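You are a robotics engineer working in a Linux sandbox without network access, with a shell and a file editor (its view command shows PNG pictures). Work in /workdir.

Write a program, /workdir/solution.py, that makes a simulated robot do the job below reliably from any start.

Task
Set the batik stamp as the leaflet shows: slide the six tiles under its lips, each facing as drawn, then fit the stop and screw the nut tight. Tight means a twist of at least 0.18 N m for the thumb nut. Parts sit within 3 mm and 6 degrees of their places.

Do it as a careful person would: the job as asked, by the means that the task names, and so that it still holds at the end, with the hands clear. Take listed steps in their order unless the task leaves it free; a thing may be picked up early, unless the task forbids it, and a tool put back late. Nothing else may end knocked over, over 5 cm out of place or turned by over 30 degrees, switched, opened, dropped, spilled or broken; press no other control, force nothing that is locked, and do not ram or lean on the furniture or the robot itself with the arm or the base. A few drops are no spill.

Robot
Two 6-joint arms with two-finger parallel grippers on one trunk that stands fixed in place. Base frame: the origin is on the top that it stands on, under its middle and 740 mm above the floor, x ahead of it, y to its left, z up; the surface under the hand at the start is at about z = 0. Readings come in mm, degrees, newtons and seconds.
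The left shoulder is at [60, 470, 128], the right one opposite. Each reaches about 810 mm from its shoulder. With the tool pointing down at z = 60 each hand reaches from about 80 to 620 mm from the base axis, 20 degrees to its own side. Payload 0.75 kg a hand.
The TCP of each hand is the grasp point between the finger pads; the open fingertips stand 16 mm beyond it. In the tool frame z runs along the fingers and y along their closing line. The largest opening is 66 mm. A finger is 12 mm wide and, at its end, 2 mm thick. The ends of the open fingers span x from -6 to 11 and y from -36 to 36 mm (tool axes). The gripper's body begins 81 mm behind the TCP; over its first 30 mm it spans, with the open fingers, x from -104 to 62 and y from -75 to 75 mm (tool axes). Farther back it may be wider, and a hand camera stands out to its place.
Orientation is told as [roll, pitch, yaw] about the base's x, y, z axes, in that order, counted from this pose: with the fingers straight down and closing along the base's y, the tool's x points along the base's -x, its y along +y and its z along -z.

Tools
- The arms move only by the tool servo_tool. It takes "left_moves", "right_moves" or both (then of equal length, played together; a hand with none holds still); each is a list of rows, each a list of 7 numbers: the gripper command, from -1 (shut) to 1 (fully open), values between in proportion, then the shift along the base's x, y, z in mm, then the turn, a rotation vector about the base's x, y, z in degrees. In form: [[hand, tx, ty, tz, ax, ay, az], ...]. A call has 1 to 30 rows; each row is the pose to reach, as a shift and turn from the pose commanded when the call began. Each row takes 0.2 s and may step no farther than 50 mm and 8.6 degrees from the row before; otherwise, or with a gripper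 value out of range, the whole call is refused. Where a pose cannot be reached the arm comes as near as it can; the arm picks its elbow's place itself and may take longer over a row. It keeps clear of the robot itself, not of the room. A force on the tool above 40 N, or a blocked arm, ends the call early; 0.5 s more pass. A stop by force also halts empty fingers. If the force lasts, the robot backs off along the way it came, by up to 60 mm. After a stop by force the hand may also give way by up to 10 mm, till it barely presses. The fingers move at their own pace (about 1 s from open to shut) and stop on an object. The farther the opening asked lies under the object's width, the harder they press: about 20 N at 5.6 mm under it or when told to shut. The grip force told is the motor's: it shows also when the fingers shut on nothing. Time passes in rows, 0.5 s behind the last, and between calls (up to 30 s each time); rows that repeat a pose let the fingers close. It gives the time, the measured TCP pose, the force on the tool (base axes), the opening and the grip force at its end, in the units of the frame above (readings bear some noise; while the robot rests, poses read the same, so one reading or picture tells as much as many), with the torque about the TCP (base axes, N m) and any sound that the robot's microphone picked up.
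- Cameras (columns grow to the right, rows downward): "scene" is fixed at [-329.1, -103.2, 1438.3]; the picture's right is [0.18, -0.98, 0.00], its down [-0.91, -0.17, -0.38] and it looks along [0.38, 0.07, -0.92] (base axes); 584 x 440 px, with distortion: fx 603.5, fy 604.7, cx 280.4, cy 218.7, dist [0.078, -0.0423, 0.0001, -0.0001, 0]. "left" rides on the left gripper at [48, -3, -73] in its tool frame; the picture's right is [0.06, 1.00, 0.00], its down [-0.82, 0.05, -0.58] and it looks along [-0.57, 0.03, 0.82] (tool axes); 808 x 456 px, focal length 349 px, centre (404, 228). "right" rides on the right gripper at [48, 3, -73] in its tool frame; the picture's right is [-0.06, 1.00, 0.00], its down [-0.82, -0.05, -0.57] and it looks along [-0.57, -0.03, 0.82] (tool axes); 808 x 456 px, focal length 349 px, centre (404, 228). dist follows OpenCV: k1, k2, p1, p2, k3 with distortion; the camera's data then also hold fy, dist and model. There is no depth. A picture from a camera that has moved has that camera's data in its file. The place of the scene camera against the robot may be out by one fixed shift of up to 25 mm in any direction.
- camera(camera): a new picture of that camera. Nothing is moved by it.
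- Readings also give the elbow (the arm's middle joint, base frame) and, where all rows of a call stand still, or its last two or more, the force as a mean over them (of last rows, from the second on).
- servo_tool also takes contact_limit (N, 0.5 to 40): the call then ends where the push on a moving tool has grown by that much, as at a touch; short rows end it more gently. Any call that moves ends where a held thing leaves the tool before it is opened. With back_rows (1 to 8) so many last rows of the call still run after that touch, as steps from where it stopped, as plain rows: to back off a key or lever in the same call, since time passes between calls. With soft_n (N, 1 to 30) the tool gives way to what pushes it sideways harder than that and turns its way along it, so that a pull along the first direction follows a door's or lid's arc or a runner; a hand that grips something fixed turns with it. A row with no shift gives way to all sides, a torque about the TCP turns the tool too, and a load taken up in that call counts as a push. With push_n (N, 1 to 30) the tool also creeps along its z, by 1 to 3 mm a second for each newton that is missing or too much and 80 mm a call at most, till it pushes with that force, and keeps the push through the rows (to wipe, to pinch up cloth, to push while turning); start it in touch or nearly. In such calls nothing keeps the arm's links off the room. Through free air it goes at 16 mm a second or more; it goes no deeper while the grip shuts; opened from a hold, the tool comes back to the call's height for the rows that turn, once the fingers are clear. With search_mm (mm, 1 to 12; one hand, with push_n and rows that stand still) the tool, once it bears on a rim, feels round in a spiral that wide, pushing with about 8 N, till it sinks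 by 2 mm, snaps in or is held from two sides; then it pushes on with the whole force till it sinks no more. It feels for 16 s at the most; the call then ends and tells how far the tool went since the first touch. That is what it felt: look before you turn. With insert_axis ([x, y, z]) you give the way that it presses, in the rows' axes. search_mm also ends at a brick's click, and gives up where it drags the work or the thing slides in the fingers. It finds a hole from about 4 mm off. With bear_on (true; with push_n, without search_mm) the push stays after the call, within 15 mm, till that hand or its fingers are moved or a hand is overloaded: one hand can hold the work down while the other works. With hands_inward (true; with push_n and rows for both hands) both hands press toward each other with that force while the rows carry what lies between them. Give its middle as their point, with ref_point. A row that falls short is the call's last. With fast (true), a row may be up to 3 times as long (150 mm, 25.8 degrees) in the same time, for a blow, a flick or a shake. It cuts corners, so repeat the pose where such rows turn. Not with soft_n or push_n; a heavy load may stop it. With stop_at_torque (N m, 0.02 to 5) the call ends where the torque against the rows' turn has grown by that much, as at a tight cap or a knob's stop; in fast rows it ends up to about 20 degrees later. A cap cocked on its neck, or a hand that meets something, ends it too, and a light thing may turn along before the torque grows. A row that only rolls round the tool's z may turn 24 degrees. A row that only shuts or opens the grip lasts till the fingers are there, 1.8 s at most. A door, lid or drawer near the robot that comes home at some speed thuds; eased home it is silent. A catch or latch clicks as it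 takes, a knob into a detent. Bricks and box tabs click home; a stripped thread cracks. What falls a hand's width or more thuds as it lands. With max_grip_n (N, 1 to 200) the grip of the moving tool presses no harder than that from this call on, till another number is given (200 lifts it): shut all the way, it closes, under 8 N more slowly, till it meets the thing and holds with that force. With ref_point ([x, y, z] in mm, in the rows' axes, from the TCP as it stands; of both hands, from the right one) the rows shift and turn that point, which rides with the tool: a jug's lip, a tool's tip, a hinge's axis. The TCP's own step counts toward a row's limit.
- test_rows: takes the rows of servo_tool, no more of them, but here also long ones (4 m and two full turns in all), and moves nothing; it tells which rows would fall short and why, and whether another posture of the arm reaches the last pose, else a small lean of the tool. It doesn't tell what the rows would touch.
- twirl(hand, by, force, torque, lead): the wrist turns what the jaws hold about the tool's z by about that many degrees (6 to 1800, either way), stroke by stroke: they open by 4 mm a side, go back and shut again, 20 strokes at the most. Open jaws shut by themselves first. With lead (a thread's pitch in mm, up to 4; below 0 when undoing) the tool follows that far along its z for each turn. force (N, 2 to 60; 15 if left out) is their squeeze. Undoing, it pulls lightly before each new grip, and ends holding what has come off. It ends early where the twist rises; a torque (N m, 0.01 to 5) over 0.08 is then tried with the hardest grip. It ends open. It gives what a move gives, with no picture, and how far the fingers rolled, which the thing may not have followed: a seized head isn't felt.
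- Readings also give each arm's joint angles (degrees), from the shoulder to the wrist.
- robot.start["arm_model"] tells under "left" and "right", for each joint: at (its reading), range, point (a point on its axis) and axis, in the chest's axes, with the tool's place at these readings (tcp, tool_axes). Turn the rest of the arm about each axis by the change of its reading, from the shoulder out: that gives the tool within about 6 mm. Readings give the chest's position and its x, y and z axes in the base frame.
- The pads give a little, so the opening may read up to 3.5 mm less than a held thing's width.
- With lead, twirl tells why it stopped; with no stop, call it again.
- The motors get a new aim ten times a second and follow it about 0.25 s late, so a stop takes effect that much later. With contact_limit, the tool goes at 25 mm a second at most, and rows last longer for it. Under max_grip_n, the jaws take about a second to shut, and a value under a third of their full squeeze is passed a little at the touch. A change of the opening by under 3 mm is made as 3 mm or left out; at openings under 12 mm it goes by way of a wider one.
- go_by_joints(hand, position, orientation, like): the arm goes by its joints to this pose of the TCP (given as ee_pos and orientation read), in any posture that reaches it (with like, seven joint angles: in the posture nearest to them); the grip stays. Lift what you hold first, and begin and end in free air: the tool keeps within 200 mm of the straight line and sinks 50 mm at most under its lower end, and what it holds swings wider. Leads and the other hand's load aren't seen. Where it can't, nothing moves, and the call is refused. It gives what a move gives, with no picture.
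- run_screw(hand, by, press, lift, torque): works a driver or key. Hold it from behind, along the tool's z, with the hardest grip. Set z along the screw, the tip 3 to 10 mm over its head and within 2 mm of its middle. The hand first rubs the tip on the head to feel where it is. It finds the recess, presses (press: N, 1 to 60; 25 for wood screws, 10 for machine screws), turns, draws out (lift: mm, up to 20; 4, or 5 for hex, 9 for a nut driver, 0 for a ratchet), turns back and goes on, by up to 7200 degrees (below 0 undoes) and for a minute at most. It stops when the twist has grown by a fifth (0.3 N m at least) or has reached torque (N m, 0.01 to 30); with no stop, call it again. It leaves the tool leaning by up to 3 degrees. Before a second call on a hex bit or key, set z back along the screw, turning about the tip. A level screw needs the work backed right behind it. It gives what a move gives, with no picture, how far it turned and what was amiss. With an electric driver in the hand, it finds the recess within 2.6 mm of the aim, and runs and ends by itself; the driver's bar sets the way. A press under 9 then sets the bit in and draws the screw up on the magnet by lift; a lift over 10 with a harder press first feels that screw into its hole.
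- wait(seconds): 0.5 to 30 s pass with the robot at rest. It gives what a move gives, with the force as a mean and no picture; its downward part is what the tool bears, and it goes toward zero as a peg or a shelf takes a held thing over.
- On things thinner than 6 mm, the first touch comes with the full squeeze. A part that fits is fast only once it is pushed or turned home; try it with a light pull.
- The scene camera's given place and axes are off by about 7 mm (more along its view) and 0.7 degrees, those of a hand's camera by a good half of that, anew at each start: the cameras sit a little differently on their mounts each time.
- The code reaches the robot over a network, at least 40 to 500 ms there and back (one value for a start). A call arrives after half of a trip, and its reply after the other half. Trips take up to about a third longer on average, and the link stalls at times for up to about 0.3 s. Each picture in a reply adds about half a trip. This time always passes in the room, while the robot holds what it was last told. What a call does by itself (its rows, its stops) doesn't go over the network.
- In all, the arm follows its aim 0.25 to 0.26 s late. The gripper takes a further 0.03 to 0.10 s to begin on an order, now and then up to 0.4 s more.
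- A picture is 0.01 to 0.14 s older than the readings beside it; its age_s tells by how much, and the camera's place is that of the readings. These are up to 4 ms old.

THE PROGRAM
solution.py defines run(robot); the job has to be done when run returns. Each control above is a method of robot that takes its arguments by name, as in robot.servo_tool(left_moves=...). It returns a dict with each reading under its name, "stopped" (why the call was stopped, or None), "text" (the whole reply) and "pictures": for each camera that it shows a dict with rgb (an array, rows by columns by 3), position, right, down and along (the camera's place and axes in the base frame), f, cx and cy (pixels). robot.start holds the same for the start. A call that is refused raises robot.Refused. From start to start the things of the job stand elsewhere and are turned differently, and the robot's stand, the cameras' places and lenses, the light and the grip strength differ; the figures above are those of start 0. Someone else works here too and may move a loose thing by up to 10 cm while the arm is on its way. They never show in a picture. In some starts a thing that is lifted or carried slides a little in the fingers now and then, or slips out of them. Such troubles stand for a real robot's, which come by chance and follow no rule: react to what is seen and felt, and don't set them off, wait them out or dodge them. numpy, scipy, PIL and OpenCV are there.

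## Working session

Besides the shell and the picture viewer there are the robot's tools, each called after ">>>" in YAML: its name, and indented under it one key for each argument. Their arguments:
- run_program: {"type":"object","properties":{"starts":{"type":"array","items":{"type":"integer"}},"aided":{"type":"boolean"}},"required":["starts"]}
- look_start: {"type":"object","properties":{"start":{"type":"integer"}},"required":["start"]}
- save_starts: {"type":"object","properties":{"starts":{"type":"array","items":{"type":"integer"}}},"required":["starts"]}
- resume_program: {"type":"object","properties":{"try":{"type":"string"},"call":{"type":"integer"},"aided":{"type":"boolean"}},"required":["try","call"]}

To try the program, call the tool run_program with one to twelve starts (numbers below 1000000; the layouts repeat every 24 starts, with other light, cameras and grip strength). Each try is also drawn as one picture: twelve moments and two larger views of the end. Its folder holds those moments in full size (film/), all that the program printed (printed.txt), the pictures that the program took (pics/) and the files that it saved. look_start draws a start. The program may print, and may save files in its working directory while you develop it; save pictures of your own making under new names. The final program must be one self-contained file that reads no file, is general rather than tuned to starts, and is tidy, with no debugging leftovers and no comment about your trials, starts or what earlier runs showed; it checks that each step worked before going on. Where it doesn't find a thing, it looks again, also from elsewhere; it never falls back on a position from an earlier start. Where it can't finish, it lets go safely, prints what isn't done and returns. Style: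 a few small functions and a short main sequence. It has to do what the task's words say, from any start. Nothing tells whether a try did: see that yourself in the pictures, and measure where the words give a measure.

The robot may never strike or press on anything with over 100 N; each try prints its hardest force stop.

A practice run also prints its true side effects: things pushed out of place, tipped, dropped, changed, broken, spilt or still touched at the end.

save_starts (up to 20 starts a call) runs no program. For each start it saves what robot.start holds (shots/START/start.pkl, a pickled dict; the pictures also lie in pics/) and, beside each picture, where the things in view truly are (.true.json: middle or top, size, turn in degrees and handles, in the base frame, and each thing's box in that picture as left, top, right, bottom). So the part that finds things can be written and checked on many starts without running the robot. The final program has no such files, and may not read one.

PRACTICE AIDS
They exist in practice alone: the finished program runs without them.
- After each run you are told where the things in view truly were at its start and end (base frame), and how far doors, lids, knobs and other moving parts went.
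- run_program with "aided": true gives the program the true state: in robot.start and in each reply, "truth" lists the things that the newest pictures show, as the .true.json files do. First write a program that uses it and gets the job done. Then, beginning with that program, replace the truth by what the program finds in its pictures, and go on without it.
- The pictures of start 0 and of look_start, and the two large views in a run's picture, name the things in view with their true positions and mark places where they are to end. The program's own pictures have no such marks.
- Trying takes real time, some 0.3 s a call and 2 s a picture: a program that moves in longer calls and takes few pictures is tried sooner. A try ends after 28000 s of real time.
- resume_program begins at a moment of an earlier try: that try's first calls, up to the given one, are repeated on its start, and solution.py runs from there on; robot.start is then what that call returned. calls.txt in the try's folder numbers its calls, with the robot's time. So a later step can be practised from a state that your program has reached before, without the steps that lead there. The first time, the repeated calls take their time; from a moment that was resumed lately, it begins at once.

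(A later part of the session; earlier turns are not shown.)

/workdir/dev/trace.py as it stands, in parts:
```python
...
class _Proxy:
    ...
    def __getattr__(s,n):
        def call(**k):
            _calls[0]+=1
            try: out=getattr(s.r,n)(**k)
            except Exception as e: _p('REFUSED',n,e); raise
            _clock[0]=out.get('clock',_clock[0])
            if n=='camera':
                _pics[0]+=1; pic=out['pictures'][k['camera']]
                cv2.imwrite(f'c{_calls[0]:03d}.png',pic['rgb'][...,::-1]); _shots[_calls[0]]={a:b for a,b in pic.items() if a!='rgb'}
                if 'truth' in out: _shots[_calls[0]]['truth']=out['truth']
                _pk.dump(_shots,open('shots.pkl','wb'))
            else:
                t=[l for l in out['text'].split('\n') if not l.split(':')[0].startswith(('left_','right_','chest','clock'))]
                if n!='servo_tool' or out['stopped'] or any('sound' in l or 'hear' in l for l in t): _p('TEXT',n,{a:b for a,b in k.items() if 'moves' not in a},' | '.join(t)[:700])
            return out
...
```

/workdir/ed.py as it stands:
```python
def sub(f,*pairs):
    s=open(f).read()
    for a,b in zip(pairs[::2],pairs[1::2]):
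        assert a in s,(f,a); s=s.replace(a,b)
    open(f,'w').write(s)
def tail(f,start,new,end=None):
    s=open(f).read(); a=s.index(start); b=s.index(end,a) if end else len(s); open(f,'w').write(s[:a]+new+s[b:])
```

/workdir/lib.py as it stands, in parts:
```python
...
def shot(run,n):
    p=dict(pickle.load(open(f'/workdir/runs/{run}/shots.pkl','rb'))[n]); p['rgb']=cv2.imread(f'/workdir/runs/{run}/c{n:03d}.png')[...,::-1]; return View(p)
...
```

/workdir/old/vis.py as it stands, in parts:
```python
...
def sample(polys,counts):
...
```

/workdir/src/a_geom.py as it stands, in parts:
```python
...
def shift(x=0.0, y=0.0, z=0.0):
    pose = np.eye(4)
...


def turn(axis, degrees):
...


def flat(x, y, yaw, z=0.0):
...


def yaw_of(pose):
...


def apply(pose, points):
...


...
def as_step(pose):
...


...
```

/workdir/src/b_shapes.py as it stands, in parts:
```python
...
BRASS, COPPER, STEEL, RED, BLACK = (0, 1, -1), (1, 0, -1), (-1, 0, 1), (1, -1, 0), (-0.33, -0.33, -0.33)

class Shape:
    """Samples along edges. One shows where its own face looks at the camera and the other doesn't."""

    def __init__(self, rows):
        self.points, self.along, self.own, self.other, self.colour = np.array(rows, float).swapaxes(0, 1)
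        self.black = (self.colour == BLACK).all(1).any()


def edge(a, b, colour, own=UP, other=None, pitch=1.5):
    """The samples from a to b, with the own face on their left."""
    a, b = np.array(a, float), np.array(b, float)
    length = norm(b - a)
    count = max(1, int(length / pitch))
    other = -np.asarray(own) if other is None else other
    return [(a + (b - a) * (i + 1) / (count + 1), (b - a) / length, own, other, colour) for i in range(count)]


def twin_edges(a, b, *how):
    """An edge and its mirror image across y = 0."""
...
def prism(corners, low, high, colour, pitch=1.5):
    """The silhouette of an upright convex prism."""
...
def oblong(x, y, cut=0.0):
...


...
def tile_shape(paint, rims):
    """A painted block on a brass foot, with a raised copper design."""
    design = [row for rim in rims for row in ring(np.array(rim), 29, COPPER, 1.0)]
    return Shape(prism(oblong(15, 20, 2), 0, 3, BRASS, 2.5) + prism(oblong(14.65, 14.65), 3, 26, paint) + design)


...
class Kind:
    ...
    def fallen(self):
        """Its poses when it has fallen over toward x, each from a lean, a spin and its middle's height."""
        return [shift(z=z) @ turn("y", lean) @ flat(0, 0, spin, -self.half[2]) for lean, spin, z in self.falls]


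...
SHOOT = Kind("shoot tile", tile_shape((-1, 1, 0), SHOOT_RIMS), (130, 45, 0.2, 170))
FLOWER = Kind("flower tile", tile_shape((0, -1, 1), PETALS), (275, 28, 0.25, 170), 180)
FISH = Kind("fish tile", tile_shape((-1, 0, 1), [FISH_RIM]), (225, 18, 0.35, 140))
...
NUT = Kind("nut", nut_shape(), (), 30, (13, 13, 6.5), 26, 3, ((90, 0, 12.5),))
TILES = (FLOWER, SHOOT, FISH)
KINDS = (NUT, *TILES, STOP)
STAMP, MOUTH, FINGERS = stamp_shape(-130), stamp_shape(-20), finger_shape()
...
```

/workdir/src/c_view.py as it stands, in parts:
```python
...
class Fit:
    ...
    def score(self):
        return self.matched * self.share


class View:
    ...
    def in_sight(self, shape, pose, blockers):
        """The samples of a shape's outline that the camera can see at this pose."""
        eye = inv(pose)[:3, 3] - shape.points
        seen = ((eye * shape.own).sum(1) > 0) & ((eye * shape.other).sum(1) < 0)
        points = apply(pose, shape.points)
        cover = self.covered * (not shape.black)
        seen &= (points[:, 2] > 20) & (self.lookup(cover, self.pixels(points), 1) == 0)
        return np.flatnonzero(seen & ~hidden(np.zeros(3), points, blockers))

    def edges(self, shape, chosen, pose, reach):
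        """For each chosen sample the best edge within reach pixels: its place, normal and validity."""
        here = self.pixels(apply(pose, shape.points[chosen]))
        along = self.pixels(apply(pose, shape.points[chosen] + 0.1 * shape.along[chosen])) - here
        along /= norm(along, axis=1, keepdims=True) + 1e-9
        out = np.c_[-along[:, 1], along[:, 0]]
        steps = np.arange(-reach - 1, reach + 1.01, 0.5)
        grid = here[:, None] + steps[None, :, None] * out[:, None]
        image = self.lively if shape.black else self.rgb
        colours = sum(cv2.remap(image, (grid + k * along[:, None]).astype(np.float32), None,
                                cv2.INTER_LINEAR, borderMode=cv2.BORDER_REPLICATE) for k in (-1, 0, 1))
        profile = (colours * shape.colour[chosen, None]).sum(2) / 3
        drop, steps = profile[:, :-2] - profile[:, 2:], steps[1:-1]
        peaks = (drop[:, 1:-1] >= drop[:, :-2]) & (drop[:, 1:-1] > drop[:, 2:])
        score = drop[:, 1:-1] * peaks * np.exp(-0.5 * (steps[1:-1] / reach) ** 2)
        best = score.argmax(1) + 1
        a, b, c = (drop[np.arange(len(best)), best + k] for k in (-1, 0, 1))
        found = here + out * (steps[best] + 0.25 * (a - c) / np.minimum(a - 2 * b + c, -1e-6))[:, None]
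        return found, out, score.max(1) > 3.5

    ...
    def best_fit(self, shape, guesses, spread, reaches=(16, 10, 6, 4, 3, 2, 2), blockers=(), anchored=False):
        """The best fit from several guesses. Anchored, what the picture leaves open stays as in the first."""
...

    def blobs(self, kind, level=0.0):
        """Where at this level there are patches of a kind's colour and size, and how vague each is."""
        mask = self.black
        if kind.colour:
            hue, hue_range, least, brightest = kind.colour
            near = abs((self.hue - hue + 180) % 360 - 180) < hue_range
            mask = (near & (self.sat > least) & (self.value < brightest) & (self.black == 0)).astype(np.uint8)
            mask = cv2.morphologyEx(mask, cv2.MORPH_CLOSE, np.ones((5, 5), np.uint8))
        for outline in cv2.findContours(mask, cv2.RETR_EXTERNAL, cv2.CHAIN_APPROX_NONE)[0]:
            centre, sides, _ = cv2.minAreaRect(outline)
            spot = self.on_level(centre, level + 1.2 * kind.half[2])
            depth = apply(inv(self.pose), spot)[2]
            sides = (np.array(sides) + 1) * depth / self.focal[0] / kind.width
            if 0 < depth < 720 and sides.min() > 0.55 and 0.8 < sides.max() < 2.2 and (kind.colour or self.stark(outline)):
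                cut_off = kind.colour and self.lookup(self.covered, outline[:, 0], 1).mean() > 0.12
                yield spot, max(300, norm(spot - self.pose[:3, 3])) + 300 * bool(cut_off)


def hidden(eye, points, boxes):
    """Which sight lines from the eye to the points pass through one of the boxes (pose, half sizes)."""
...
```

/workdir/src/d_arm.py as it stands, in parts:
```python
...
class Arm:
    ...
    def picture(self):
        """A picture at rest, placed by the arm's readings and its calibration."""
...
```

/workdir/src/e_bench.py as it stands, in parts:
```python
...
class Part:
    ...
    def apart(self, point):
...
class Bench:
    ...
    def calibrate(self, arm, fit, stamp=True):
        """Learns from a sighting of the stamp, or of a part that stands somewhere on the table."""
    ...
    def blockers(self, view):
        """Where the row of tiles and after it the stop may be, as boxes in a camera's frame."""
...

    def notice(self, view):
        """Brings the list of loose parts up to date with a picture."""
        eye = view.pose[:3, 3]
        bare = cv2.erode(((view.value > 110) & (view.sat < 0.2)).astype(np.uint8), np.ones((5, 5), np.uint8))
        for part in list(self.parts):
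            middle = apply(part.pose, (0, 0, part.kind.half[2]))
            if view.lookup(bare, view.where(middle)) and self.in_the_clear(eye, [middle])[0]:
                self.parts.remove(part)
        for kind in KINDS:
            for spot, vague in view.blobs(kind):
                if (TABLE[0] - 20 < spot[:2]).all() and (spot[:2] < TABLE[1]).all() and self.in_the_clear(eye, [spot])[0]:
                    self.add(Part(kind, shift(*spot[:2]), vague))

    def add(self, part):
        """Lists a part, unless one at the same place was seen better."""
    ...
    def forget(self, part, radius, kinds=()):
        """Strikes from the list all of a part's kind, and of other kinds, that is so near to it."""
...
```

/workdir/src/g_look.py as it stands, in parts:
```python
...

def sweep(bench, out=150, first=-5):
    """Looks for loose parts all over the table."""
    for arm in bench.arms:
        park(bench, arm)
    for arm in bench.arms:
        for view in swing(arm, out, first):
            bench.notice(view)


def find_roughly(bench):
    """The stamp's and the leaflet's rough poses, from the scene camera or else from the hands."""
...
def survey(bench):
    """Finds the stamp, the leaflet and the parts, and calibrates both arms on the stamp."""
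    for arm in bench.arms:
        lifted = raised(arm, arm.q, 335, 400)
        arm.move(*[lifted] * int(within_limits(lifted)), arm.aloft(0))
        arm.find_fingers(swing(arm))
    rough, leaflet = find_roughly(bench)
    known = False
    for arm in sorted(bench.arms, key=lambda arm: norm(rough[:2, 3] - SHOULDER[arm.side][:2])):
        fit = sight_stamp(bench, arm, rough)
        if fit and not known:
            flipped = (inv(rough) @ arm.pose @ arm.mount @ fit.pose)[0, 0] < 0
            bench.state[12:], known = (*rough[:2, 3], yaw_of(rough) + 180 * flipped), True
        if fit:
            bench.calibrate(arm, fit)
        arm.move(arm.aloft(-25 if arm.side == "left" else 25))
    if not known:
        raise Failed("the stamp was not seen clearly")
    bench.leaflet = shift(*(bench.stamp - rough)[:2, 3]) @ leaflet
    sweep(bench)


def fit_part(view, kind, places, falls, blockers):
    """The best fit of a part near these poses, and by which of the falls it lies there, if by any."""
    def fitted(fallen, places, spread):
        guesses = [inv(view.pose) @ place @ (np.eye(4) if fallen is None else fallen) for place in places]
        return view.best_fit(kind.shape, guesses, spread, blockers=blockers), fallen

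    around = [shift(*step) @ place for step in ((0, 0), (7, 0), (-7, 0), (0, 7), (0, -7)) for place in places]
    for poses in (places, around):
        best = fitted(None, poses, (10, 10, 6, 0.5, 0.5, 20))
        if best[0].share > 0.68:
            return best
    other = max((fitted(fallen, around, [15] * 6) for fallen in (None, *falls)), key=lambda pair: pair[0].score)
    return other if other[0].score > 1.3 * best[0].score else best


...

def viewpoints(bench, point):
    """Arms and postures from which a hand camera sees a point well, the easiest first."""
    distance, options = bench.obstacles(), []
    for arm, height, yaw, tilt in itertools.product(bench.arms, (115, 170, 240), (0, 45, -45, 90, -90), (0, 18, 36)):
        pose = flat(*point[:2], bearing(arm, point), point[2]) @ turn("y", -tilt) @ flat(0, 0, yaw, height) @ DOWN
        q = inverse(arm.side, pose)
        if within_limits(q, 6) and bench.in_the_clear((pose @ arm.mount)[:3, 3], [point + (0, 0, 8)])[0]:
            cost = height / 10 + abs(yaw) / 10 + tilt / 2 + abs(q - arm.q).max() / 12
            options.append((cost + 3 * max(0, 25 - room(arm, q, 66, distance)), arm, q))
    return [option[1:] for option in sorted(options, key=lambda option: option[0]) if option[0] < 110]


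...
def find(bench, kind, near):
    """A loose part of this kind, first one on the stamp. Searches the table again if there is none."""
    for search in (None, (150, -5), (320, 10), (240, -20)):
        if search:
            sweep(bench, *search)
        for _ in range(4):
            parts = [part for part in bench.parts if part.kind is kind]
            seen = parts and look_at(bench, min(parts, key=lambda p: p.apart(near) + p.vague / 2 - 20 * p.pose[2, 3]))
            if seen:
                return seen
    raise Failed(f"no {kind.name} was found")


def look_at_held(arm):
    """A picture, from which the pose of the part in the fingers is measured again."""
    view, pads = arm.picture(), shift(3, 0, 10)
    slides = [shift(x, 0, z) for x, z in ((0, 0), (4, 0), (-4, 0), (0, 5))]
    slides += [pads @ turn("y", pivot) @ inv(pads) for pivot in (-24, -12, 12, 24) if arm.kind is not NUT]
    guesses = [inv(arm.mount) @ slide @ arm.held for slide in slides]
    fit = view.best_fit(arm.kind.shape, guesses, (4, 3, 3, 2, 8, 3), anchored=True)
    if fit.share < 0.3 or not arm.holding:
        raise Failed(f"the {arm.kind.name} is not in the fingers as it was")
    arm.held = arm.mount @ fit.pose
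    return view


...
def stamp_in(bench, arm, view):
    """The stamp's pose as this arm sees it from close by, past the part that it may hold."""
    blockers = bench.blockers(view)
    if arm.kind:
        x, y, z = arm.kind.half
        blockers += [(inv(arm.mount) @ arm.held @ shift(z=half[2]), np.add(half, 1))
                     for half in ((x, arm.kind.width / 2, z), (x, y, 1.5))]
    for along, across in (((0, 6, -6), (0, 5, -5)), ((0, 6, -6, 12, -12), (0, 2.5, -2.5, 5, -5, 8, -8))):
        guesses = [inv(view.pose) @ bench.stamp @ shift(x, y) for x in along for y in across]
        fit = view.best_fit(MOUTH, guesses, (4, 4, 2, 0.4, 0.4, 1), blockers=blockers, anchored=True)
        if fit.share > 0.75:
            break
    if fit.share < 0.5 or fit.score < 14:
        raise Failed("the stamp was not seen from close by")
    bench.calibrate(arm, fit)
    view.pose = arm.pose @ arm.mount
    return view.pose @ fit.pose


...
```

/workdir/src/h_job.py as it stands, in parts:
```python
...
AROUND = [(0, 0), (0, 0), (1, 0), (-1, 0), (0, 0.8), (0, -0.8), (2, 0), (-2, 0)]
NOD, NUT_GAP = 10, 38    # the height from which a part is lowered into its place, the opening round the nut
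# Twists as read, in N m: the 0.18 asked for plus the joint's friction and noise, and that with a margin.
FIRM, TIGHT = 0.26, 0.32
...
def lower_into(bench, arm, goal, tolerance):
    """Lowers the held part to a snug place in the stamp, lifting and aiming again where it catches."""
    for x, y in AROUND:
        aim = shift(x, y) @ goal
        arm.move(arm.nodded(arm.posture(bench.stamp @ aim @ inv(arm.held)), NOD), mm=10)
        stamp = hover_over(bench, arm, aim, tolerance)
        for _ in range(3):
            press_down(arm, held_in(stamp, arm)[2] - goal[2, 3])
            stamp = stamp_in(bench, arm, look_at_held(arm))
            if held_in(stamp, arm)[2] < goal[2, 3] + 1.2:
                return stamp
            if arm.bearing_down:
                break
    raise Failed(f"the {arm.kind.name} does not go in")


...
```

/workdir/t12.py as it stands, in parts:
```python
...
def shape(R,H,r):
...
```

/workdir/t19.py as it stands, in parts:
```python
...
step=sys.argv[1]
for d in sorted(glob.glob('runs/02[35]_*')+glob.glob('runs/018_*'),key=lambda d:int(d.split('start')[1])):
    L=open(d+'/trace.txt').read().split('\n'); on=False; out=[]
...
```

```bash
cd /workdir; python summ.py 028 | cut -c1-170 | grep -v "no nut was\|no shoot tile was"; sed -i "s#glob.glob('runs/02\[35\]_\*')+glob.glob('runs/018_\*')#glob.glob(f'runs/{sys.argv[2]}_*')#; s/out\[:4\]/out[:int(sys.argv[3])]/" t19.py; python t19.py 8 028 9; python t19.py 7 028 4;  n=$(grep -n "CKPT 6" runs/028_start120/trace.txt | cut -d: -f1); tail -n +$n runs/028_start120/trace.txt | grep -v " move " | head -48 | sed 's/  */ /g' | cut -c1-150
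```

```text
028_start120 layout 0 t 1819 ck 6 picks 8 / 0 presses 5 strokes 0 twist 0 | NOT DONE
     1  60 98 set_tile ('the left arm did not get there (stopped in row 6 (left hand): the held thing left the tool)')
     5 285 482 set_tile ('the left arm did not get there (stopped in row 9 (left hand): the held thing left the tool)')
028_start121 layout 1 t 890 ck 8 picks 10 / 0 presses 10 strokes 8 twist 0.34 | ok
028_start122 layout 2 t 1089 ck 8 picks 12 / 0 presses 9 strokes 8 twist 0.32 | ok
028_start123 layout 3 t 929 ck 8 picks 9 / 0 presses 10 strokes 10 twist 0.34 | ok
028_start124 layout 4 t 1044 ck 8 picks 11 / 0 presses 18 strokes 13 twist 0.32 | ok
     8 466 699 lower_into ('the nut does not go in')
028_start125 layout 5 t 968 ck 8 picks 11 / 0 presses 11 strokes 8 twist 0.35 | ok
028_start126 layout 6 t 992 ck 8 picks 11 / 4 presses 9 strokes 8 twist 0.34 | ok
028_start127 layout 7 t 840 ck 8 picks 10 / 0 presses 10 strokes 8 twist 0.33 | ok
028_start128 layout 8 t 833 ck 8 picks 10 / 0 presses 10 strokes 8 twist 0.32 | ok
028_start129 layout 9 t 1007 ck 8 picks 12 / 1 presses 11 strokes 8 twist 0.36 | ok
028_start130 layout 10 t 948 ck 8 picks 11 / 0 presses 9 strokes 8 twist 0.35 | ok
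028_start131 layout 11 t 1103 ck 8 picks 12 / 1 presses 14 strokes 8 twist 0.32 | ok
028_start120 0 
028_start121 1 (103.2,0.9)->(104.8,0.2,81.0) F8
028_start122 1 (104.8,-0.9)->(104.9,0.2,81.4) F3
028_start123 1 (104.5,-0.2)->(104.8,0.2,81.0) F8
028_start124 10 (104.0,-0.1)->(104.1,0.2,88.7) F13 (103.9,-0.3)->(103.5,-1.2,89.3) F10 (105.4,0.0)->(104.9,-0.3,89.2) F10 (102.6,-0.2)->(101.5,0.3,88.8) F15 (103.8,0.8)->(104.1,0.9,89.5) F16 (103.7,-1.0)->(106.1,-1.2,89.9) F17 (105.9,0.3)->(106.9,0.3,84.7) F8 (102.2,0.4)->(100.6,0.1,88.5) F16 (103.9,-0.1)->(103.3,-0.2,86.7) F13
028_start125 1 (103.3,0.6)->(105.1,0.3,81.9) F7
028_start126 1 (103.5,0.3)->(105.0,0.2,81.5) F3
028_start127 1 (104.1,-0.0)->(104.9,0.2,81.8) F11
028_start128 1 (103.9,0.2)->(104.7,0.2,81.0) F3
028_start129 1 (103.5,0.3)->(105.0,0.0,81.5) F4
028_start130 1 (104.0,0.2)->(103.7,0.3,82.0) F18
028_start131 1 (104.1,0.4)->(104.7,0.2,81.9) F8
028_start120 0 
028_start121 2 (91.5,0.4)->(90.1,0.6,88.9) F22 (91.4,0.3)->(92.2,-0.3,78.5) F1
028_start122 1 (92.4,-0.7)->(93.9,0.4,77.6) F0
028_start123 2 (92.1,0.1)->(90.2,0.2,89.0) F10 (92.7,0.1)->(93.2,-0.6,79.5) F1
028_start124 1 (91.9,-0.4)->(94.0,0.0,80.2) F-1
028_start125 3 (91.3,0.3)->(90.7,0.5,89.3) F18 (91.7,-0.0)->(91.1,0.2,89.0) F19 (92.1,0.4)->(93.4,-0.0,79.7) F1
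028_start126 1 (92.1,0.0)->(91.5,-0.7,79.2) F3
028_start127 2 (91.8,-0.1)->(91.9,0.0,88.5) F17 (92.2,0.6)->(93.3,0.3,79.4) F-1
028_start128 2 (92.4,0.3)->(91.2,0.3,89.3) F12 (92.4,0.1)->(92.4,-0.2,78.3) F1
028_start129 3 (91.3,0.3)->(89.3,0.3,89.1) F16 (91.3,0.4)->(89.6,0.5,89.0) F19 (92.5,0.3)->(93.9,-0.2,80.0) F-1
028_start130 1 (92.1,0.8)->(93.7,-0.0,77.7) F-1
028_start131 6 (91.6,0.2)->(91.3,0.3,89.2) F13 (91.9,0.2)->(98.5,0.1,87.3) F15 (92.6,0.2)->(98.5,0.4,87.4) F14 (90.7,-0.2)->(96.6,-0.2,87.3) F14
363 612 CKPT 6
363 612 set_tile shoot tile 180
365 616 TEXT wait {'seconds': 0.5} 
366 616 fit shoot tile <fit 28 0.12> [ 2.0 4.5 -0.9 -0.0 0.0 -110.6]
366 616 fit shoot tile <fit 38 0.15> [ 3.0 11.3 0.4 0.1 -0.0 5.7]
366 616 fit shoot tile <fit 47 0.18> [ 2.9 11.5 -1.1 1.5 -3.0 6.2]
366 616 fit shoot tile <fit 29 0.19> [ -0.0 -7.1 29.9 -179.7 -0.1 -8.9]
366 616 fit shoot tile <fit 29 0.19> [ 0.0 7.1 29.9 179.7 0.1 -8.9]
366 616 fit shoot tile <fit 25 0.18> [ 10.7 7.3 17.2 3.1 -83.8 16.7]
366 616 fit shoot tile <fit 25 0.18> [-10.7 -7.3 17.2 -3.1 83.8 16.7]
366 616 fit shoot tile <fit 14 0.10> [ 12.3 4.0 5.2 -0.3 1.6 -96.0]
366 616 = measure None
366 616 sweep 150 -5
369 628 TEXT wait {'seconds': 0.5} 
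372 632 TEXT wait {'seconds': 0.5} 
375 636 TEXT wait {'seconds': 0.5} 
378 640 TEXT wait {'seconds': 0.5} 
381 644 TEXT wait {'seconds': 0.5} 
385 652 TEXT wait {'seconds': 0.5} 
388 655 TEXT wait {'seconds': 0.5} 
391 659 TEXT wait {'seconds': 0.5} 
394 663 TEXT wait {'seconds': 0.5} 
397 667 TEXT wait {'seconds': 0.5} 
401 676 TEXT wait {'seconds': 0.5} 
402 676 fit shoot tile <fit 28 0.12> [ 1.4 5.3 -2.2 -0.0 0.0 -110.1]
402 676 fit shoot tile <fit 49 0.19> [ 1.0 12.6 0.7 0.4 -0.0 5.8]
402 676 fit shoot tile <fit 46 0.18> [ 1.0 12.2 -0.8 0.8 -1.8 6.1]
402 676 fit shoot tile <fit 29 0.19> [ 0.0 -7.1 27.9 -179.5 0.3 -9.1]
402 676 fit shoot tile <fit 29 0.19> [ -0.0 7.1 27.9 179.5 -0.3 -9.1]
402 676 fit shoot tile <fit 34 0.22> [ -7.7 6.9 26.0 3.1 176.9 -29.7]
402 676 fit shoot tile <fit 34 0.22> [ 7.7 -6.9 26.0 -3.1 -176.9 -29.7]
402 676 fit shoot tile <fit 15 0.11> [ 13.9 2.0 4.6 -0.2 1.6 -96.0]
402 676 = measure None
402 676 sweep 320 10
405 688 TEXT wait {'seconds': 0.5} 
408 692 TEXT wait {'seconds': 0.5} 
411 696 TEXT wait {'seconds': 0.5} 
414 700 TEXT wait {'seconds': 0.5} 
418 709 TEXT wait {'seconds': 0.5} 
421 713 TEXT wait {'seconds': 0.5} 
424 717 TEXT wait {'seconds': 0.5} 
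427 721 TEXT wait {'seconds': 0.5} 
429 726 sweep 240 -20
431 730 TEXT wait {'seconds': 0.5} 
434 734 TEXT wait {'seconds': 0.5} 
437 738 TEXT wait {'seconds': 0.5} 
440 742 TEXT wait {'seconds': 0.5} 
443 745 TEXT wait {'seconds': 0.5} 
```

```bash
cd /workdir && sed -i "s/if n!='servo_tool' or out/if n not in('servo_tool','wait') or out/" dev/trace.py; awk '$1>=36 && $1<=70' runs/028_start120/trace.txt | grep -v " move \|TEXT wait"| sed 's/  */ /g' | cut -c1-130 | grep "fit shoot\|measure\|look_for"| head; python zo.py 300 0 520 230 3 2 028_start120:366 028_start120:402 028_start120:$(awk '$1>=36 && /fit shoot/{print $1; exit}' runs/028_start120/trace.txt)
```

```text
 52 82 fit shoot tile <fit 163 0.70> [-0.6 -0.4 2.0 -0.2 0.3 -8.3]
 52 82 = measure <shoot tile [ 60.1 250.3 0.9] -9>
 55 87 fit shoot tile <fit 202 0.78> [-0.5 0.7 -0.8 0.4 -0.8 0.3]
 55 87 = measure <shoot tile [ 59.1 250.9 0.1] -8>
 63 102 look_for_dropped shoot tile [ 66.0 218.5 91.5]
 66 106 fit shoot tile <fit 28 0.11> [ 7.5 -5.5 3.0 0.0 -0.1 0.2]
 66 106 fit shoot tile <fit 41 0.15> [ 5.5 -0.8 1.0 0.0 -0.0 90.3]
 66 106 fit shoot tile <fit 51 0.19> [ 2.4 -0.4 4.5 3.2 5.0 89.7]
 66 106 fit shoot tile <fit 63 0.24> [ -0.8 -12.9 15.6 -90.5 4.5 -8.9]
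 66 106 fit shoot tile <fit 83 0.31> [ 7.0 12.0 13.2 90.6 2.8 -16.1]
```

View /workdir/v/a.png

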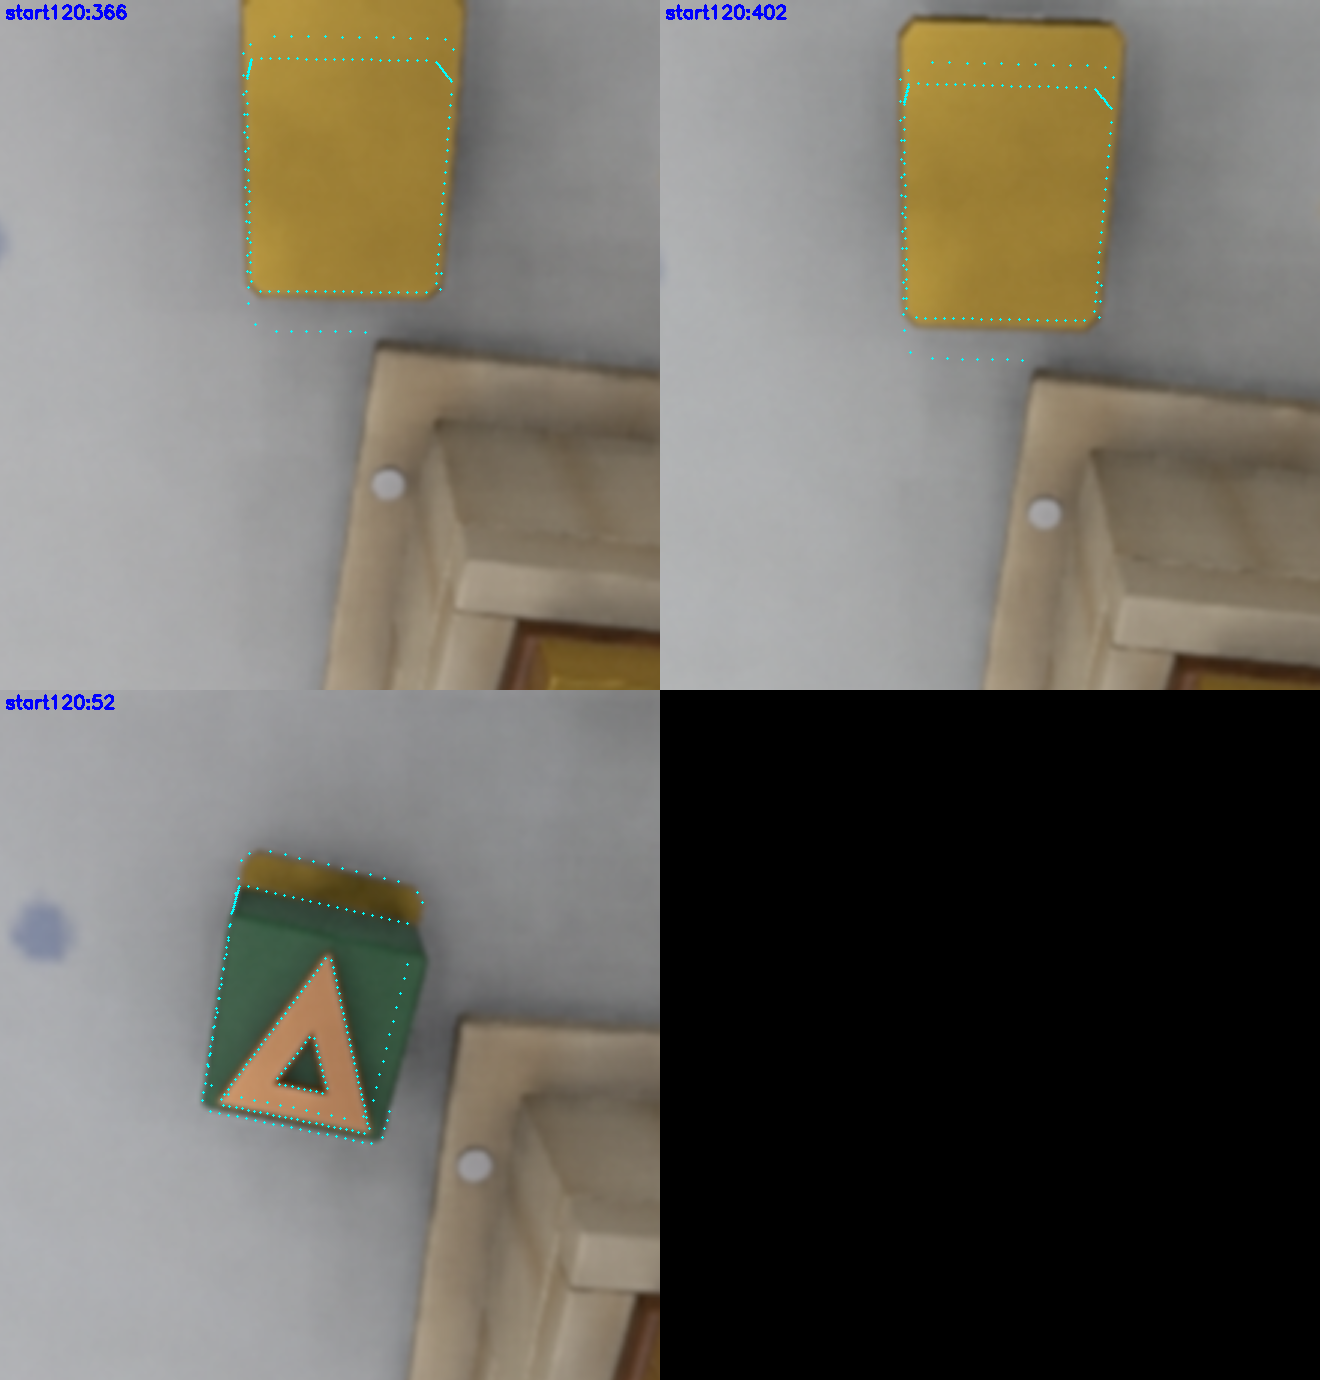

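```bash
cd /workdir && for s in 124:8 131:7; do n=$(grep -n "CKPT ${s#*:}" runs/028_start${s%:*}/trace.txt | cut -d: -f1); tail -n +$n runs/028_start${s%:*}/trace.txt | grep -E "fit |look_at_held|held at|press_down" | head -50 | tail -n +7 | sed 's/  */ /g; s/= //' | cut -d' ' -f1,3- | head -34 | cut -c1-90; echo; done
```

```text
368 fit mouth <fit 143 1.00> [ 0.3 0.2 0.2 0.1 -0.0 -0.0]
368 stamp_in held at [ 89.2 3.2 106.8 0.1 -0.5 -120.3]
372 fit nut <fit 27 0.40> [ 0.1 -0.5 -1.1 0.2 1.0 0.0]
372 look_at_held [ -1.2 -0.2 -20.2 -0.8 1.0 59.7]
372 fit mouth <fit 102 0.99> [ 0.4 0.2 -0.5 0.0 -0.1 -0.0]
372 stamp_in held at [ 103.1 -4.0 87.9 -0.5 1.0 -119.3]
382 fit nut <fit 29 0.43> [-0.5 0.4 1.0 -0.1 1.0 0.6]
382 look_at_held [ -1.9 -0.4 -19.2 -1.4 1.9 60.3]
382 fit mouth <fit 118 0.98> [ 0.4 0.3 -0.4 0.0 -0.1 -0.0]
382 stamp_in held at [ 104.0 -0.1 93.3 -0.4 2.2 -119.2]
383 press_down 11.8 F[-1.0 8.6 13.9] gap 24.4
385 fit nut <fit 28 0.41> [-0.7 0.1 0.2 0.0 2.8 1.0]
385 look_at_held [ -2.3 -1.0 -19.0 -2.8 4.4 61.2]
385 fit mouth <fit 117 0.98> [ 0.0 0.2 -0.0 0.0 -0.0 -0.0]
385 stamp_in held at [ 104.1 0.2 88.7 3.7 3.3 -118.2]
388 fit nut <fit 33 0.49> [-0.3 0.2 0.3 0.4 1.1 0.6]
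388 look_at_held [ -2.6 -1.1 -18.7 -3.0 5.7 61.8]
388 fit mouth <fit 122 1.00> [ 0.1 0.2 -0.2 0.1 0.1 -0.0]
388 stamp_in held at [ 103.5 0.8 90.6 0.3 1.0 -119.3]
392 fit nut <fit 29 0.43> [ 0.1 0.0 -0.0 0.1 -0.4 0.4]
392 look_at_held [ -2.5 -1.0 -18.7 -2.7 5.4 62.1]
392 fit mouth <fit 115 0.95> [ 0.1 0.1 -0.1 0.0 0.0 -0.0]
392 stamp_in held at [ 104.5 -0.2 91.0 -0.9 0.9 -119.3]
395 fit nut <fit 29 0.43> [ 0.0 0.0 0.0 0.1 -0.2 0.6]
395 look_at_held [ -2.6 -1.0 -18.6 -2.4 5.4 62.7]
395 fit mouth <fit 115 0.95> [ 0.1 0.5 -0.1 0.0 0.1 -0.1]
395 stamp_in held at [ 103.9 -0.3 91.4 -1.4 0.7 -118.7]
396 press_down 9.9 F[-0.4 5.5 9.9] gap 24.4
398 fit nut <fit 33 0.49> [ 0.1 -0.0 -0.1 0.2 0.0 0.6]
398 look_at_held [ -2.5 -1.0 -18.8 -2.2 5.5 63.2]
398 fit mouth <fit 111 0.94> [ 0.0 0.4 -0.1 0.0 0.1 0.0]
398 stamp_in held at [ 103.5 -1.2 89.3 -1.2 0.2 -118.2]
401 fit nut <fit 31 0.46> [-0.1 0.1 0.1 0.3 0.6 0.2]
401 look_at_held [ -2.6 -1.0 -18.7 -2.3 6.2 63.4]

418 fit mouth <fit 95 1.00> [-1.0 -0.1 0.9 -0.1 0.0 0.0]
418 stamp_in held at [ 71.6 -0.4 102.7 -2.5 -1.4 1.8]
422 fit stop <fit 125 0.92> [ 0.0 -0.1 -0.0 -0.1 -0.1 0.1]
422 look_at_held [ 6.5 -0.3 -20.5 -31.3 1.8 176.8]
422 fit mouth <fit 93 0.99> [-0.6 -0.0 0.6 0.0 0.0 0.0]
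422 stamp_in held at [ 71.6 0.7 105.0 -0.2 -0.3 0.1]
428 fit stop <fit 120 0.90> [ 0.0 0.0 0.1 0.0 -0.2 -0.0]
428 look_at_held [ 6.5 -0.4 -20.4 -31.0 1.8 176.8]
428 fit mouth <fit 76 1.00> [-0.4 -0.1 0.5 -0.0 -0.1 0.0]
428 stamp_in held at [91.6 -1.0 91.8 -0.0 1.5 -0.1]
431 fit stop <fit 124 0.90> [-0.0 -0.0 -0.1 0.0 0.3 0.1]
431 look_at_held [ 6.5 -0.3 -20.5 -31.4 1.9 176.8]
431 fit mouth <fit 76 1.00> [-0.2 -0.0 0.2 -0.0 -0.1 0.1]
431 stamp_in held at [91.6 0.2 92.1 0.4 1.7 -0.0]
432 press_down 10.1 F[-1.3 -5.7 13.4] gap 38.9
434 fit stop <fit 122 0.89> [-0.9 0.0 1.1 -0.2 6.1 0.0]
434 look_at_held [ 7.0 -0.3 -19.1 -40.8 1.5 175.0]
434 fit mouth <fit 77 1.00> [-0.2 -0.3 0.3 -0.0 -0.0 0.1]
434 stamp_in held at [91.3 0.3 89.2 -0.2 6.5 0.1]
437 fit stop <fit 123 0.88> [-0.1 -0.0 -0.2 -0.3 0.4 -0.1]
437 look_at_held [ 7.1 -0.3 -19.3 -41.5 1.0 174.8]
437 fit mouth <fit 71 0.90> [ 6.5 -0.3 0.3 -0.0 0.0 0.1]
437 stamp_in held at [83.6 1.0 92.0 0.0 1.8 -0.2]
441 fit stop <fit 123 0.89> [-0.0 0.0 0.0 0.4 0.2 0.0]
441 look_at_held [ 7.1 -0.3 -19.2 -41.8 1.6 174.7]
441 fit mouth <fit 58 1.00> [ 0.0 -0.0 0.8 0.0 -0.0 0.1]
441 stamp_in held at [98.1 0.4 90.9 0.3 1.6 -0.1]
447 fit stop <fit 122 0.91> [-0.1 -0.0 0.2 0.1 0.8 0.0]
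447 look_at_held [ 7.2 -0.3 -19.0 -43.1 1.8 174.4]
447 fit mouth <fit 69 0.95> [ 6.4 -0.1 0.7 -0.0 0.0 0.1]
447 stamp_in held at [85.8 0.4 91.1 0.2 2.6 -0.1]
453 fit stop <fit 119 0.86> [ 0.0 -0.0 -0.1 -0.1 -0.3 -0.1]
453 look_at_held [ 7.2 -0.3 -19.1 -42.7 1.6 174.4]
453 fit mouth <fit 55 1.00> [-0.0 -0.1 0.6 0.0 -0.0 0.1]
```

```bash
cd /workdir && python zo.py 290 50 520 290 3 2 028_start124:382 028_start124:398 028_start131:437 028_start131:441
```

```text
(no output)
```

View /workdir/v/a.png

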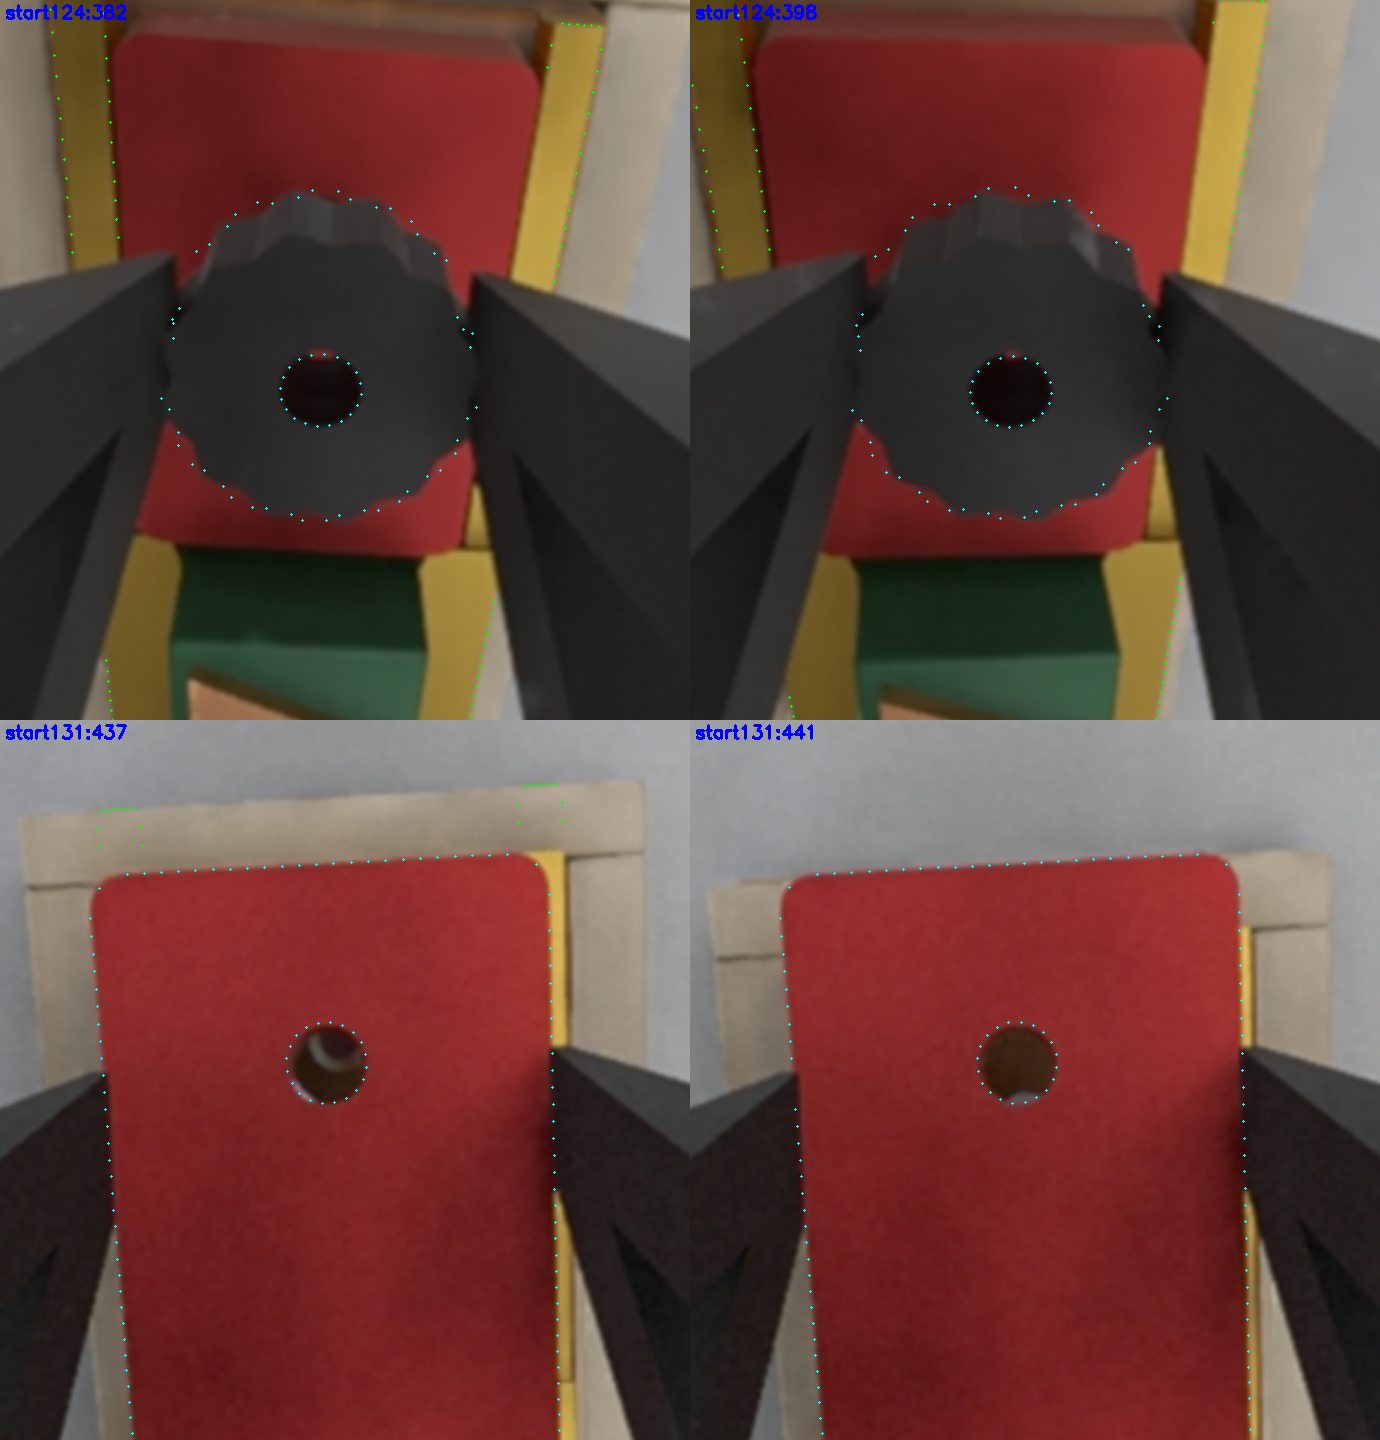

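```bash
cd /workdir && rm -rf old/src_028; cp -r src old/src_028 && cat > /tmp/e6.py <<'E'
import sys; sys.path.insert(0,'/workdir')
from ed import *
tail('src/b_shapes.py','class Shape:','''class Shape:
    """Samples along edges, and solid boxes (pose, half sizes) that may hide them.

    A sample shows where its own face looks at the camera and the other doesn't.
    """

    def __init__(self, rows, solids=()):
        self.points, self.along, self.own, self.other, self.colour = np.array(rows, float).swapaxes(0, 1)
        self.solids, self.brass = solids, (self.colour == BRASS).all(1)
        self.black = (self.colour == BLACK).all(1).any()

    def moved(self, pose):
        ways = (way @ pose[:3, :3].T for way in (self.along, self.own, self.other))
        rows = np.stack([apply(pose, self.points), *ways, self.colour], 1)
        return Shape(rows, [(pose @ at, half) for at, half in self.solids])


''','def edge(')
sub('src/b_shapes.py','''    return Shape(prism(oblong(15, 20, 2), 0, 3, BRASS, 2.5) + prism(oblong(14.65, 14.65), 3, 26, paint) + design)
''','''    rows = prism(oblong(15, 20, 2), 0, 3, BRASS, 2.5) + prism(oblong(14.65, 14.65), 3, 26, paint) + design
    return Shape(rows, [(shift(z=1.5), (13.9, 18.9, 1.3)), (shift(z=14.5), (14.5, 14.5, 11.3))])
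''','''        """Its poses when it has fallen over toward x, each from a lean, a spin and its middle's height."""
        return [shift(z=z) @ turn("y", lean) @ flat(0, 0, spin, -self.half[2]) for lean, spin, z in self.falls]
''','''        """Its shapes when it has fallen over toward x, each from a lean, a spin and its middle's height."""
        return [self.shape.moved(shift(z=z) @ turn("y", lean) @ flat(0, 0, spin, -self.half[2]))
                for lean, spin, z in self.falls]
''','''TILES = (FLOWER, SHOOT, FISH)
''','''TILES, FOOT_COLOUR = (FLOWER, SHOOT, FISH), (45, 9, 0.5, 400)
''')
sub('src/c_view.py','self.matched * self.share','self.matched * self.share**3',
'''        eye = inv(pose)[:3, 3] - shape.points
        seen = ((eye * shape.own).sum(1) > 0) & ((eye * shape.other).sum(1) < 0)
        points = apply(pose, shape.points)
''','''        eye, points = inv(pose)[:3, 3], apply(pose, shape.points)
        seen = (((eye - shape.points) * shape.own).sum(1) > 0) & (((eye - shape.points) * shape.other).sum(1) < 0)
        seen &= ~hidden(eye, shape.points, shape.solids)
''',
'''        score = drop[:, 1:-1] * peaks''','''        peaks &= ~shape.brass[chosen, None] | (3 * profile > 0.25 * colours[..., 0])[:, :-4]
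        score = drop[:, 1:-1] * peaks''')
tail('src/c_view.py','    def blobs(','''    def patches(self, hue, hue_range, least, brightest):
        near = abs((self.hue - hue + 180) % 360 - 180) < hue_range
        mask = (near & (self.sat > least) & (self.value < brightest) & (self.black == 0)).astype(np.uint8)
        return cv2.morphologyEx(mask, cv2.MORPH_CLOSE, np.ones((5, 5), np.uint8))

    def blobs(self, kind, level=0.0, upended=False):
        """Where at this level there are patches of a kind's colour and size, and how vague each is."""
        mask = self.patches(*kind.colour) if kind.colour else self.black
        if upended and kind in TILES:
            mask = mask | cv2.morphologyEx(self.patches(*FOOT_COLOUR), cv2.MORPH_OPEN, np.ones((15, 15), np.uint8))
''','        for outline in cv2.findContours')
sub('src/e_bench.py','''    def notice(self, view):
        """Brings the list of loose parts up to date with a picture."""''','''    def notice(self, view, missing=None):
        """Brings the list of loose parts up to date with a picture. A missing kind may lie upside down."""''',
'view.blobs(kind):','view.blobs(kind, upended=kind is missing):')
tail('src/g_look.py','def fit_part(','''def fit_part(view, shapes, places, blockers):
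    """The best fit of a part near these poses, and whether that is in the first of its shapes."""
    around = [shift(*step) @ place for step in ((0, 0), (7, 0), (-7, 0), (0, 7), (0, -7)) for place in places]
    level, leaning, fits = (10, 10, 6, 0.5, 0.5, 20), [15] * 6, []
    for count, poses, spread in ((1, places, level), (1, around, level), (9, around, level), (9, around, leaning)):
        guesses = [inv(view.pose) @ pose for pose in poses]
        fits += [(view.best_fit(shape, guesses, spread, blockers=blockers), shape is shapes[0]) for shape in shapes[:count]]
        fit, upright = max(fits, key=lambda pair: pair[0].score)
        if fit.share > 0.72:
            break
    return fit, upright


def measure(bench, arm, part, any_way):
    """Looks at a loose part and gives it as it lies now, or None if it isn't there."""
    view, kind, level = arm.picture(), part.kind, part.pose[2, 3]
    spot = min((spot for spot, _ in view.blobs(kind, level, any_way) if part.apart(spot) < (70 if any_way else 30)),
               key=part.apart, default=part.pose[:, 3])
    if any_way:
        places = [flat(*spot[:2], yaw, level) for yaw in range(0, 360, 30 if kind is not NUT else 40)]
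    else:
        offsets = [(0, 0), (4, 4), (4, -4), (-4, 4), (-4, -4), spot[:2] - part.pose[:2, 3]]
        places = [shift(x, y) @ part.pose for x, y in offsets]
    fit, upright = fit_part(view, [kind.shape] + kind.fallen() * any_way, places, bench.blockers(view))
    found, pose = fit.share > 0.55 and fit.matched > 25, view.pose @ fit.pose
    if found and upright and abs(pose[2, 3]) < 12 and pose[2, 2] > 0.998:
        bench.calibrate(arm, fit, stamp=False)
        view.pose = arm.pose @ arm.mount
    bench.forget(part, 1)
    bench.notice(view)
    if not found:
        bench.forget(part, 25)
        return None
    pose = view.pose @ fit.pose
    if pose[2, 2] > 0.998:
        pose = flat(*pose[:2, 3], yaw_of(pose), pose[2, 3])
    part = Part(kind, pose, upright=upright)
    bench.forget(part, 42)
    bench.add(part)
    return part


''','def viewpoints(')
sub('src/g_look.py','def sweep(bench, out=150, first=-5)','def sweep(bench, missing=None, out=150, first=-5)','''            bench.notice(view)


def find_roughly''','''            bench.notice(view, missing)


def find_roughly''','sweep(bench, *search)','sweep(bench, kind, *search)',
'''    slides += [pads @ turn("y", pivot) @ inv(pads) for pivot in (-24, -12, 12, 24) if arm.kind is not NUT]
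    guesses = [inv(arm.mount) @ slide @ arm.held for slide in slides]
    fit = view.best_fit(arm.kind.shape, guesses, (4, 3, 3, 2, 8, 3), anchored=True)
''','''    slides += [pads @ turn("y", pivot) @ inv(pads) for pivot in (-24, -12, 12, 24) if arm.kind is not NUT]
    spins = (0, 10, -10) if arm.kind is NUT else (0,)
    guesses = [inv(arm.mount) @ slide @ arm.held @ turn("z", spin) for slide in slides for spin in spins]
    fit = view.best_fit(arm.kind.shape, guesses, (4, 3, 3, 2, 8, 3 + max(spins)), anchored=True)
''','fit.share < 0.5 or fit.score < 14','fit.share < 0.5 or fit.matched < 25')
sub('src/h_job.py','''            return
    sweep(bench)''','''            return
    sweep(bench, kind)''','aim = shift(x, y) @ goal','aim = shift(x, y, LEAD_IN) @ goal',
'''NOD, NUT_GAP = 10, 38    # the height from which a part is lowered into its place, the opening round the nut
''','''LEAD_IN, NOD = 4.5, 5.5    # a part enters its place so far above it, and is lowered from so much higher
NUT_GAP = 38
''')
E
python /tmp/e6.py; cat > t21.py <<'E'
# refits the saved fits with the present code
from lib import *
import sys,random,collections,multiprocessing as mp
SH={'stamp':STAMP,'mouth':MOUTH,**{k.name:k.shape for k in KINDS}}
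def one(run):
    o=[]; F=[f for f in fits(run) if f[1] in SH]; random.seed(1); last={(f[0],f[1]):f for f in F[::-1]}
    T=[l for l in open(f'runs/{run}/trace.txt') if ' fit ' in l]
    for (n,name),f in random.sample(sorted(last.items(),key=lambda kv:kv[0]),45):
        old=[l for l in T if l.split()[0]==str(n) and name in l][0]; old=float(old.split('<fit')[1].split()[1][:-1])
        v=shot(run,n); g=v.best_fit(SH[name],[f[2]],(4,4,2,.4,.4,1),(4,3,2,2),blockers=f[3])
        o.append((name,run,n,old,g.share,g.matched,norm(as_step(inv(f[2])@g.pose)[:3])))
    return o
if __name__=='__main__':
    o=sum(mp.Pool(2).map(one,[d[5:] for d in glob.glob('runs/028_*')+glob.glob('runs/023_*')]),[])
    for name in SH:
        A=np.array([x[3:] for x in o if x[0]==name and x[3]>.5]); 
        if len(A): print(name,len(A),'old',np.percentile(A[:,0],[2,20,50]),'new',np.percentile(A[:,1],[2,20,50]),'n',np.percentile(A[:,2],[2,50]),'moved',np.percentile(A[:,3],[50,90,100]))
    for x in sorted(o,key=lambda x:x[4]-x[3])[:6]: print(x)
E
OMP_NUM_THREADS=1 python t21.py
```

```text
stamp 41 old [ 0.89  0.96  0.97] new [ 0.86  0.94  0.96] n [ 515.20  573.00] moved [ 0.07  0.22  0.29]
mouth 380 old [ 0.73  0.87  0.94] new [ 0.73  0.87  0.93] n [  37.58  110.00] moved [ 0.09  0.16  0.50]
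nut 108 old [ 0.75  0.82  0.87] new [ 0.75  0.82  0.87] n [ 51.00  59.00] moved [ 0.03  0.11  0.76]
flower tile 145 old [ 0.63  0.72  0.78] new [ 0.67  0.75  0.82] n [ 160.88  198.00] moved [ 0.03  0.13  0.69]
shoot tile 170 old [ 0.60  0.67  0.74] new [ 0.62  0.71  0.78] n [ 136.66  170.00] moved [ 0.03  0.24  1.26]
fish tile 119 old [ 0.53  0.61  0.69] new [ 0.57  0.66  0.74] n [ 105.36  137.00] moved [ 0.02  0.11  0.46]
stop 92 old [ 0.71  0.81  0.88] new [ 0.69  0.79  0.87] n [  94.64  124.00] moved [ 0.01  0.04  0.11]
('mouth', '028_start131', 473, 1.0, 0.8181818181818182, 54, np.float64(0.017916260452848564))
('mouth', '028_start131', 466, 1.0, 0.8208955223880597, 55, np.float64(0.015875848130414955))
('mouth', '028_start131', 447, 0.95, 0.7808219178082192, 57, np.float64(0.013846396880080174))
('mouth', '028_start131', 551, 0.93, 0.7738095238095238, 65, np.float64(0.019089331072933133))
('mouth', '028_start131', 437, 0.9, 0.7468354430379747, 59, np.float64(0.00379640344935158))
('stop', '023_start90', 359, 0.85, 0.74, 111, np.float64(0.06540757330570283))
```

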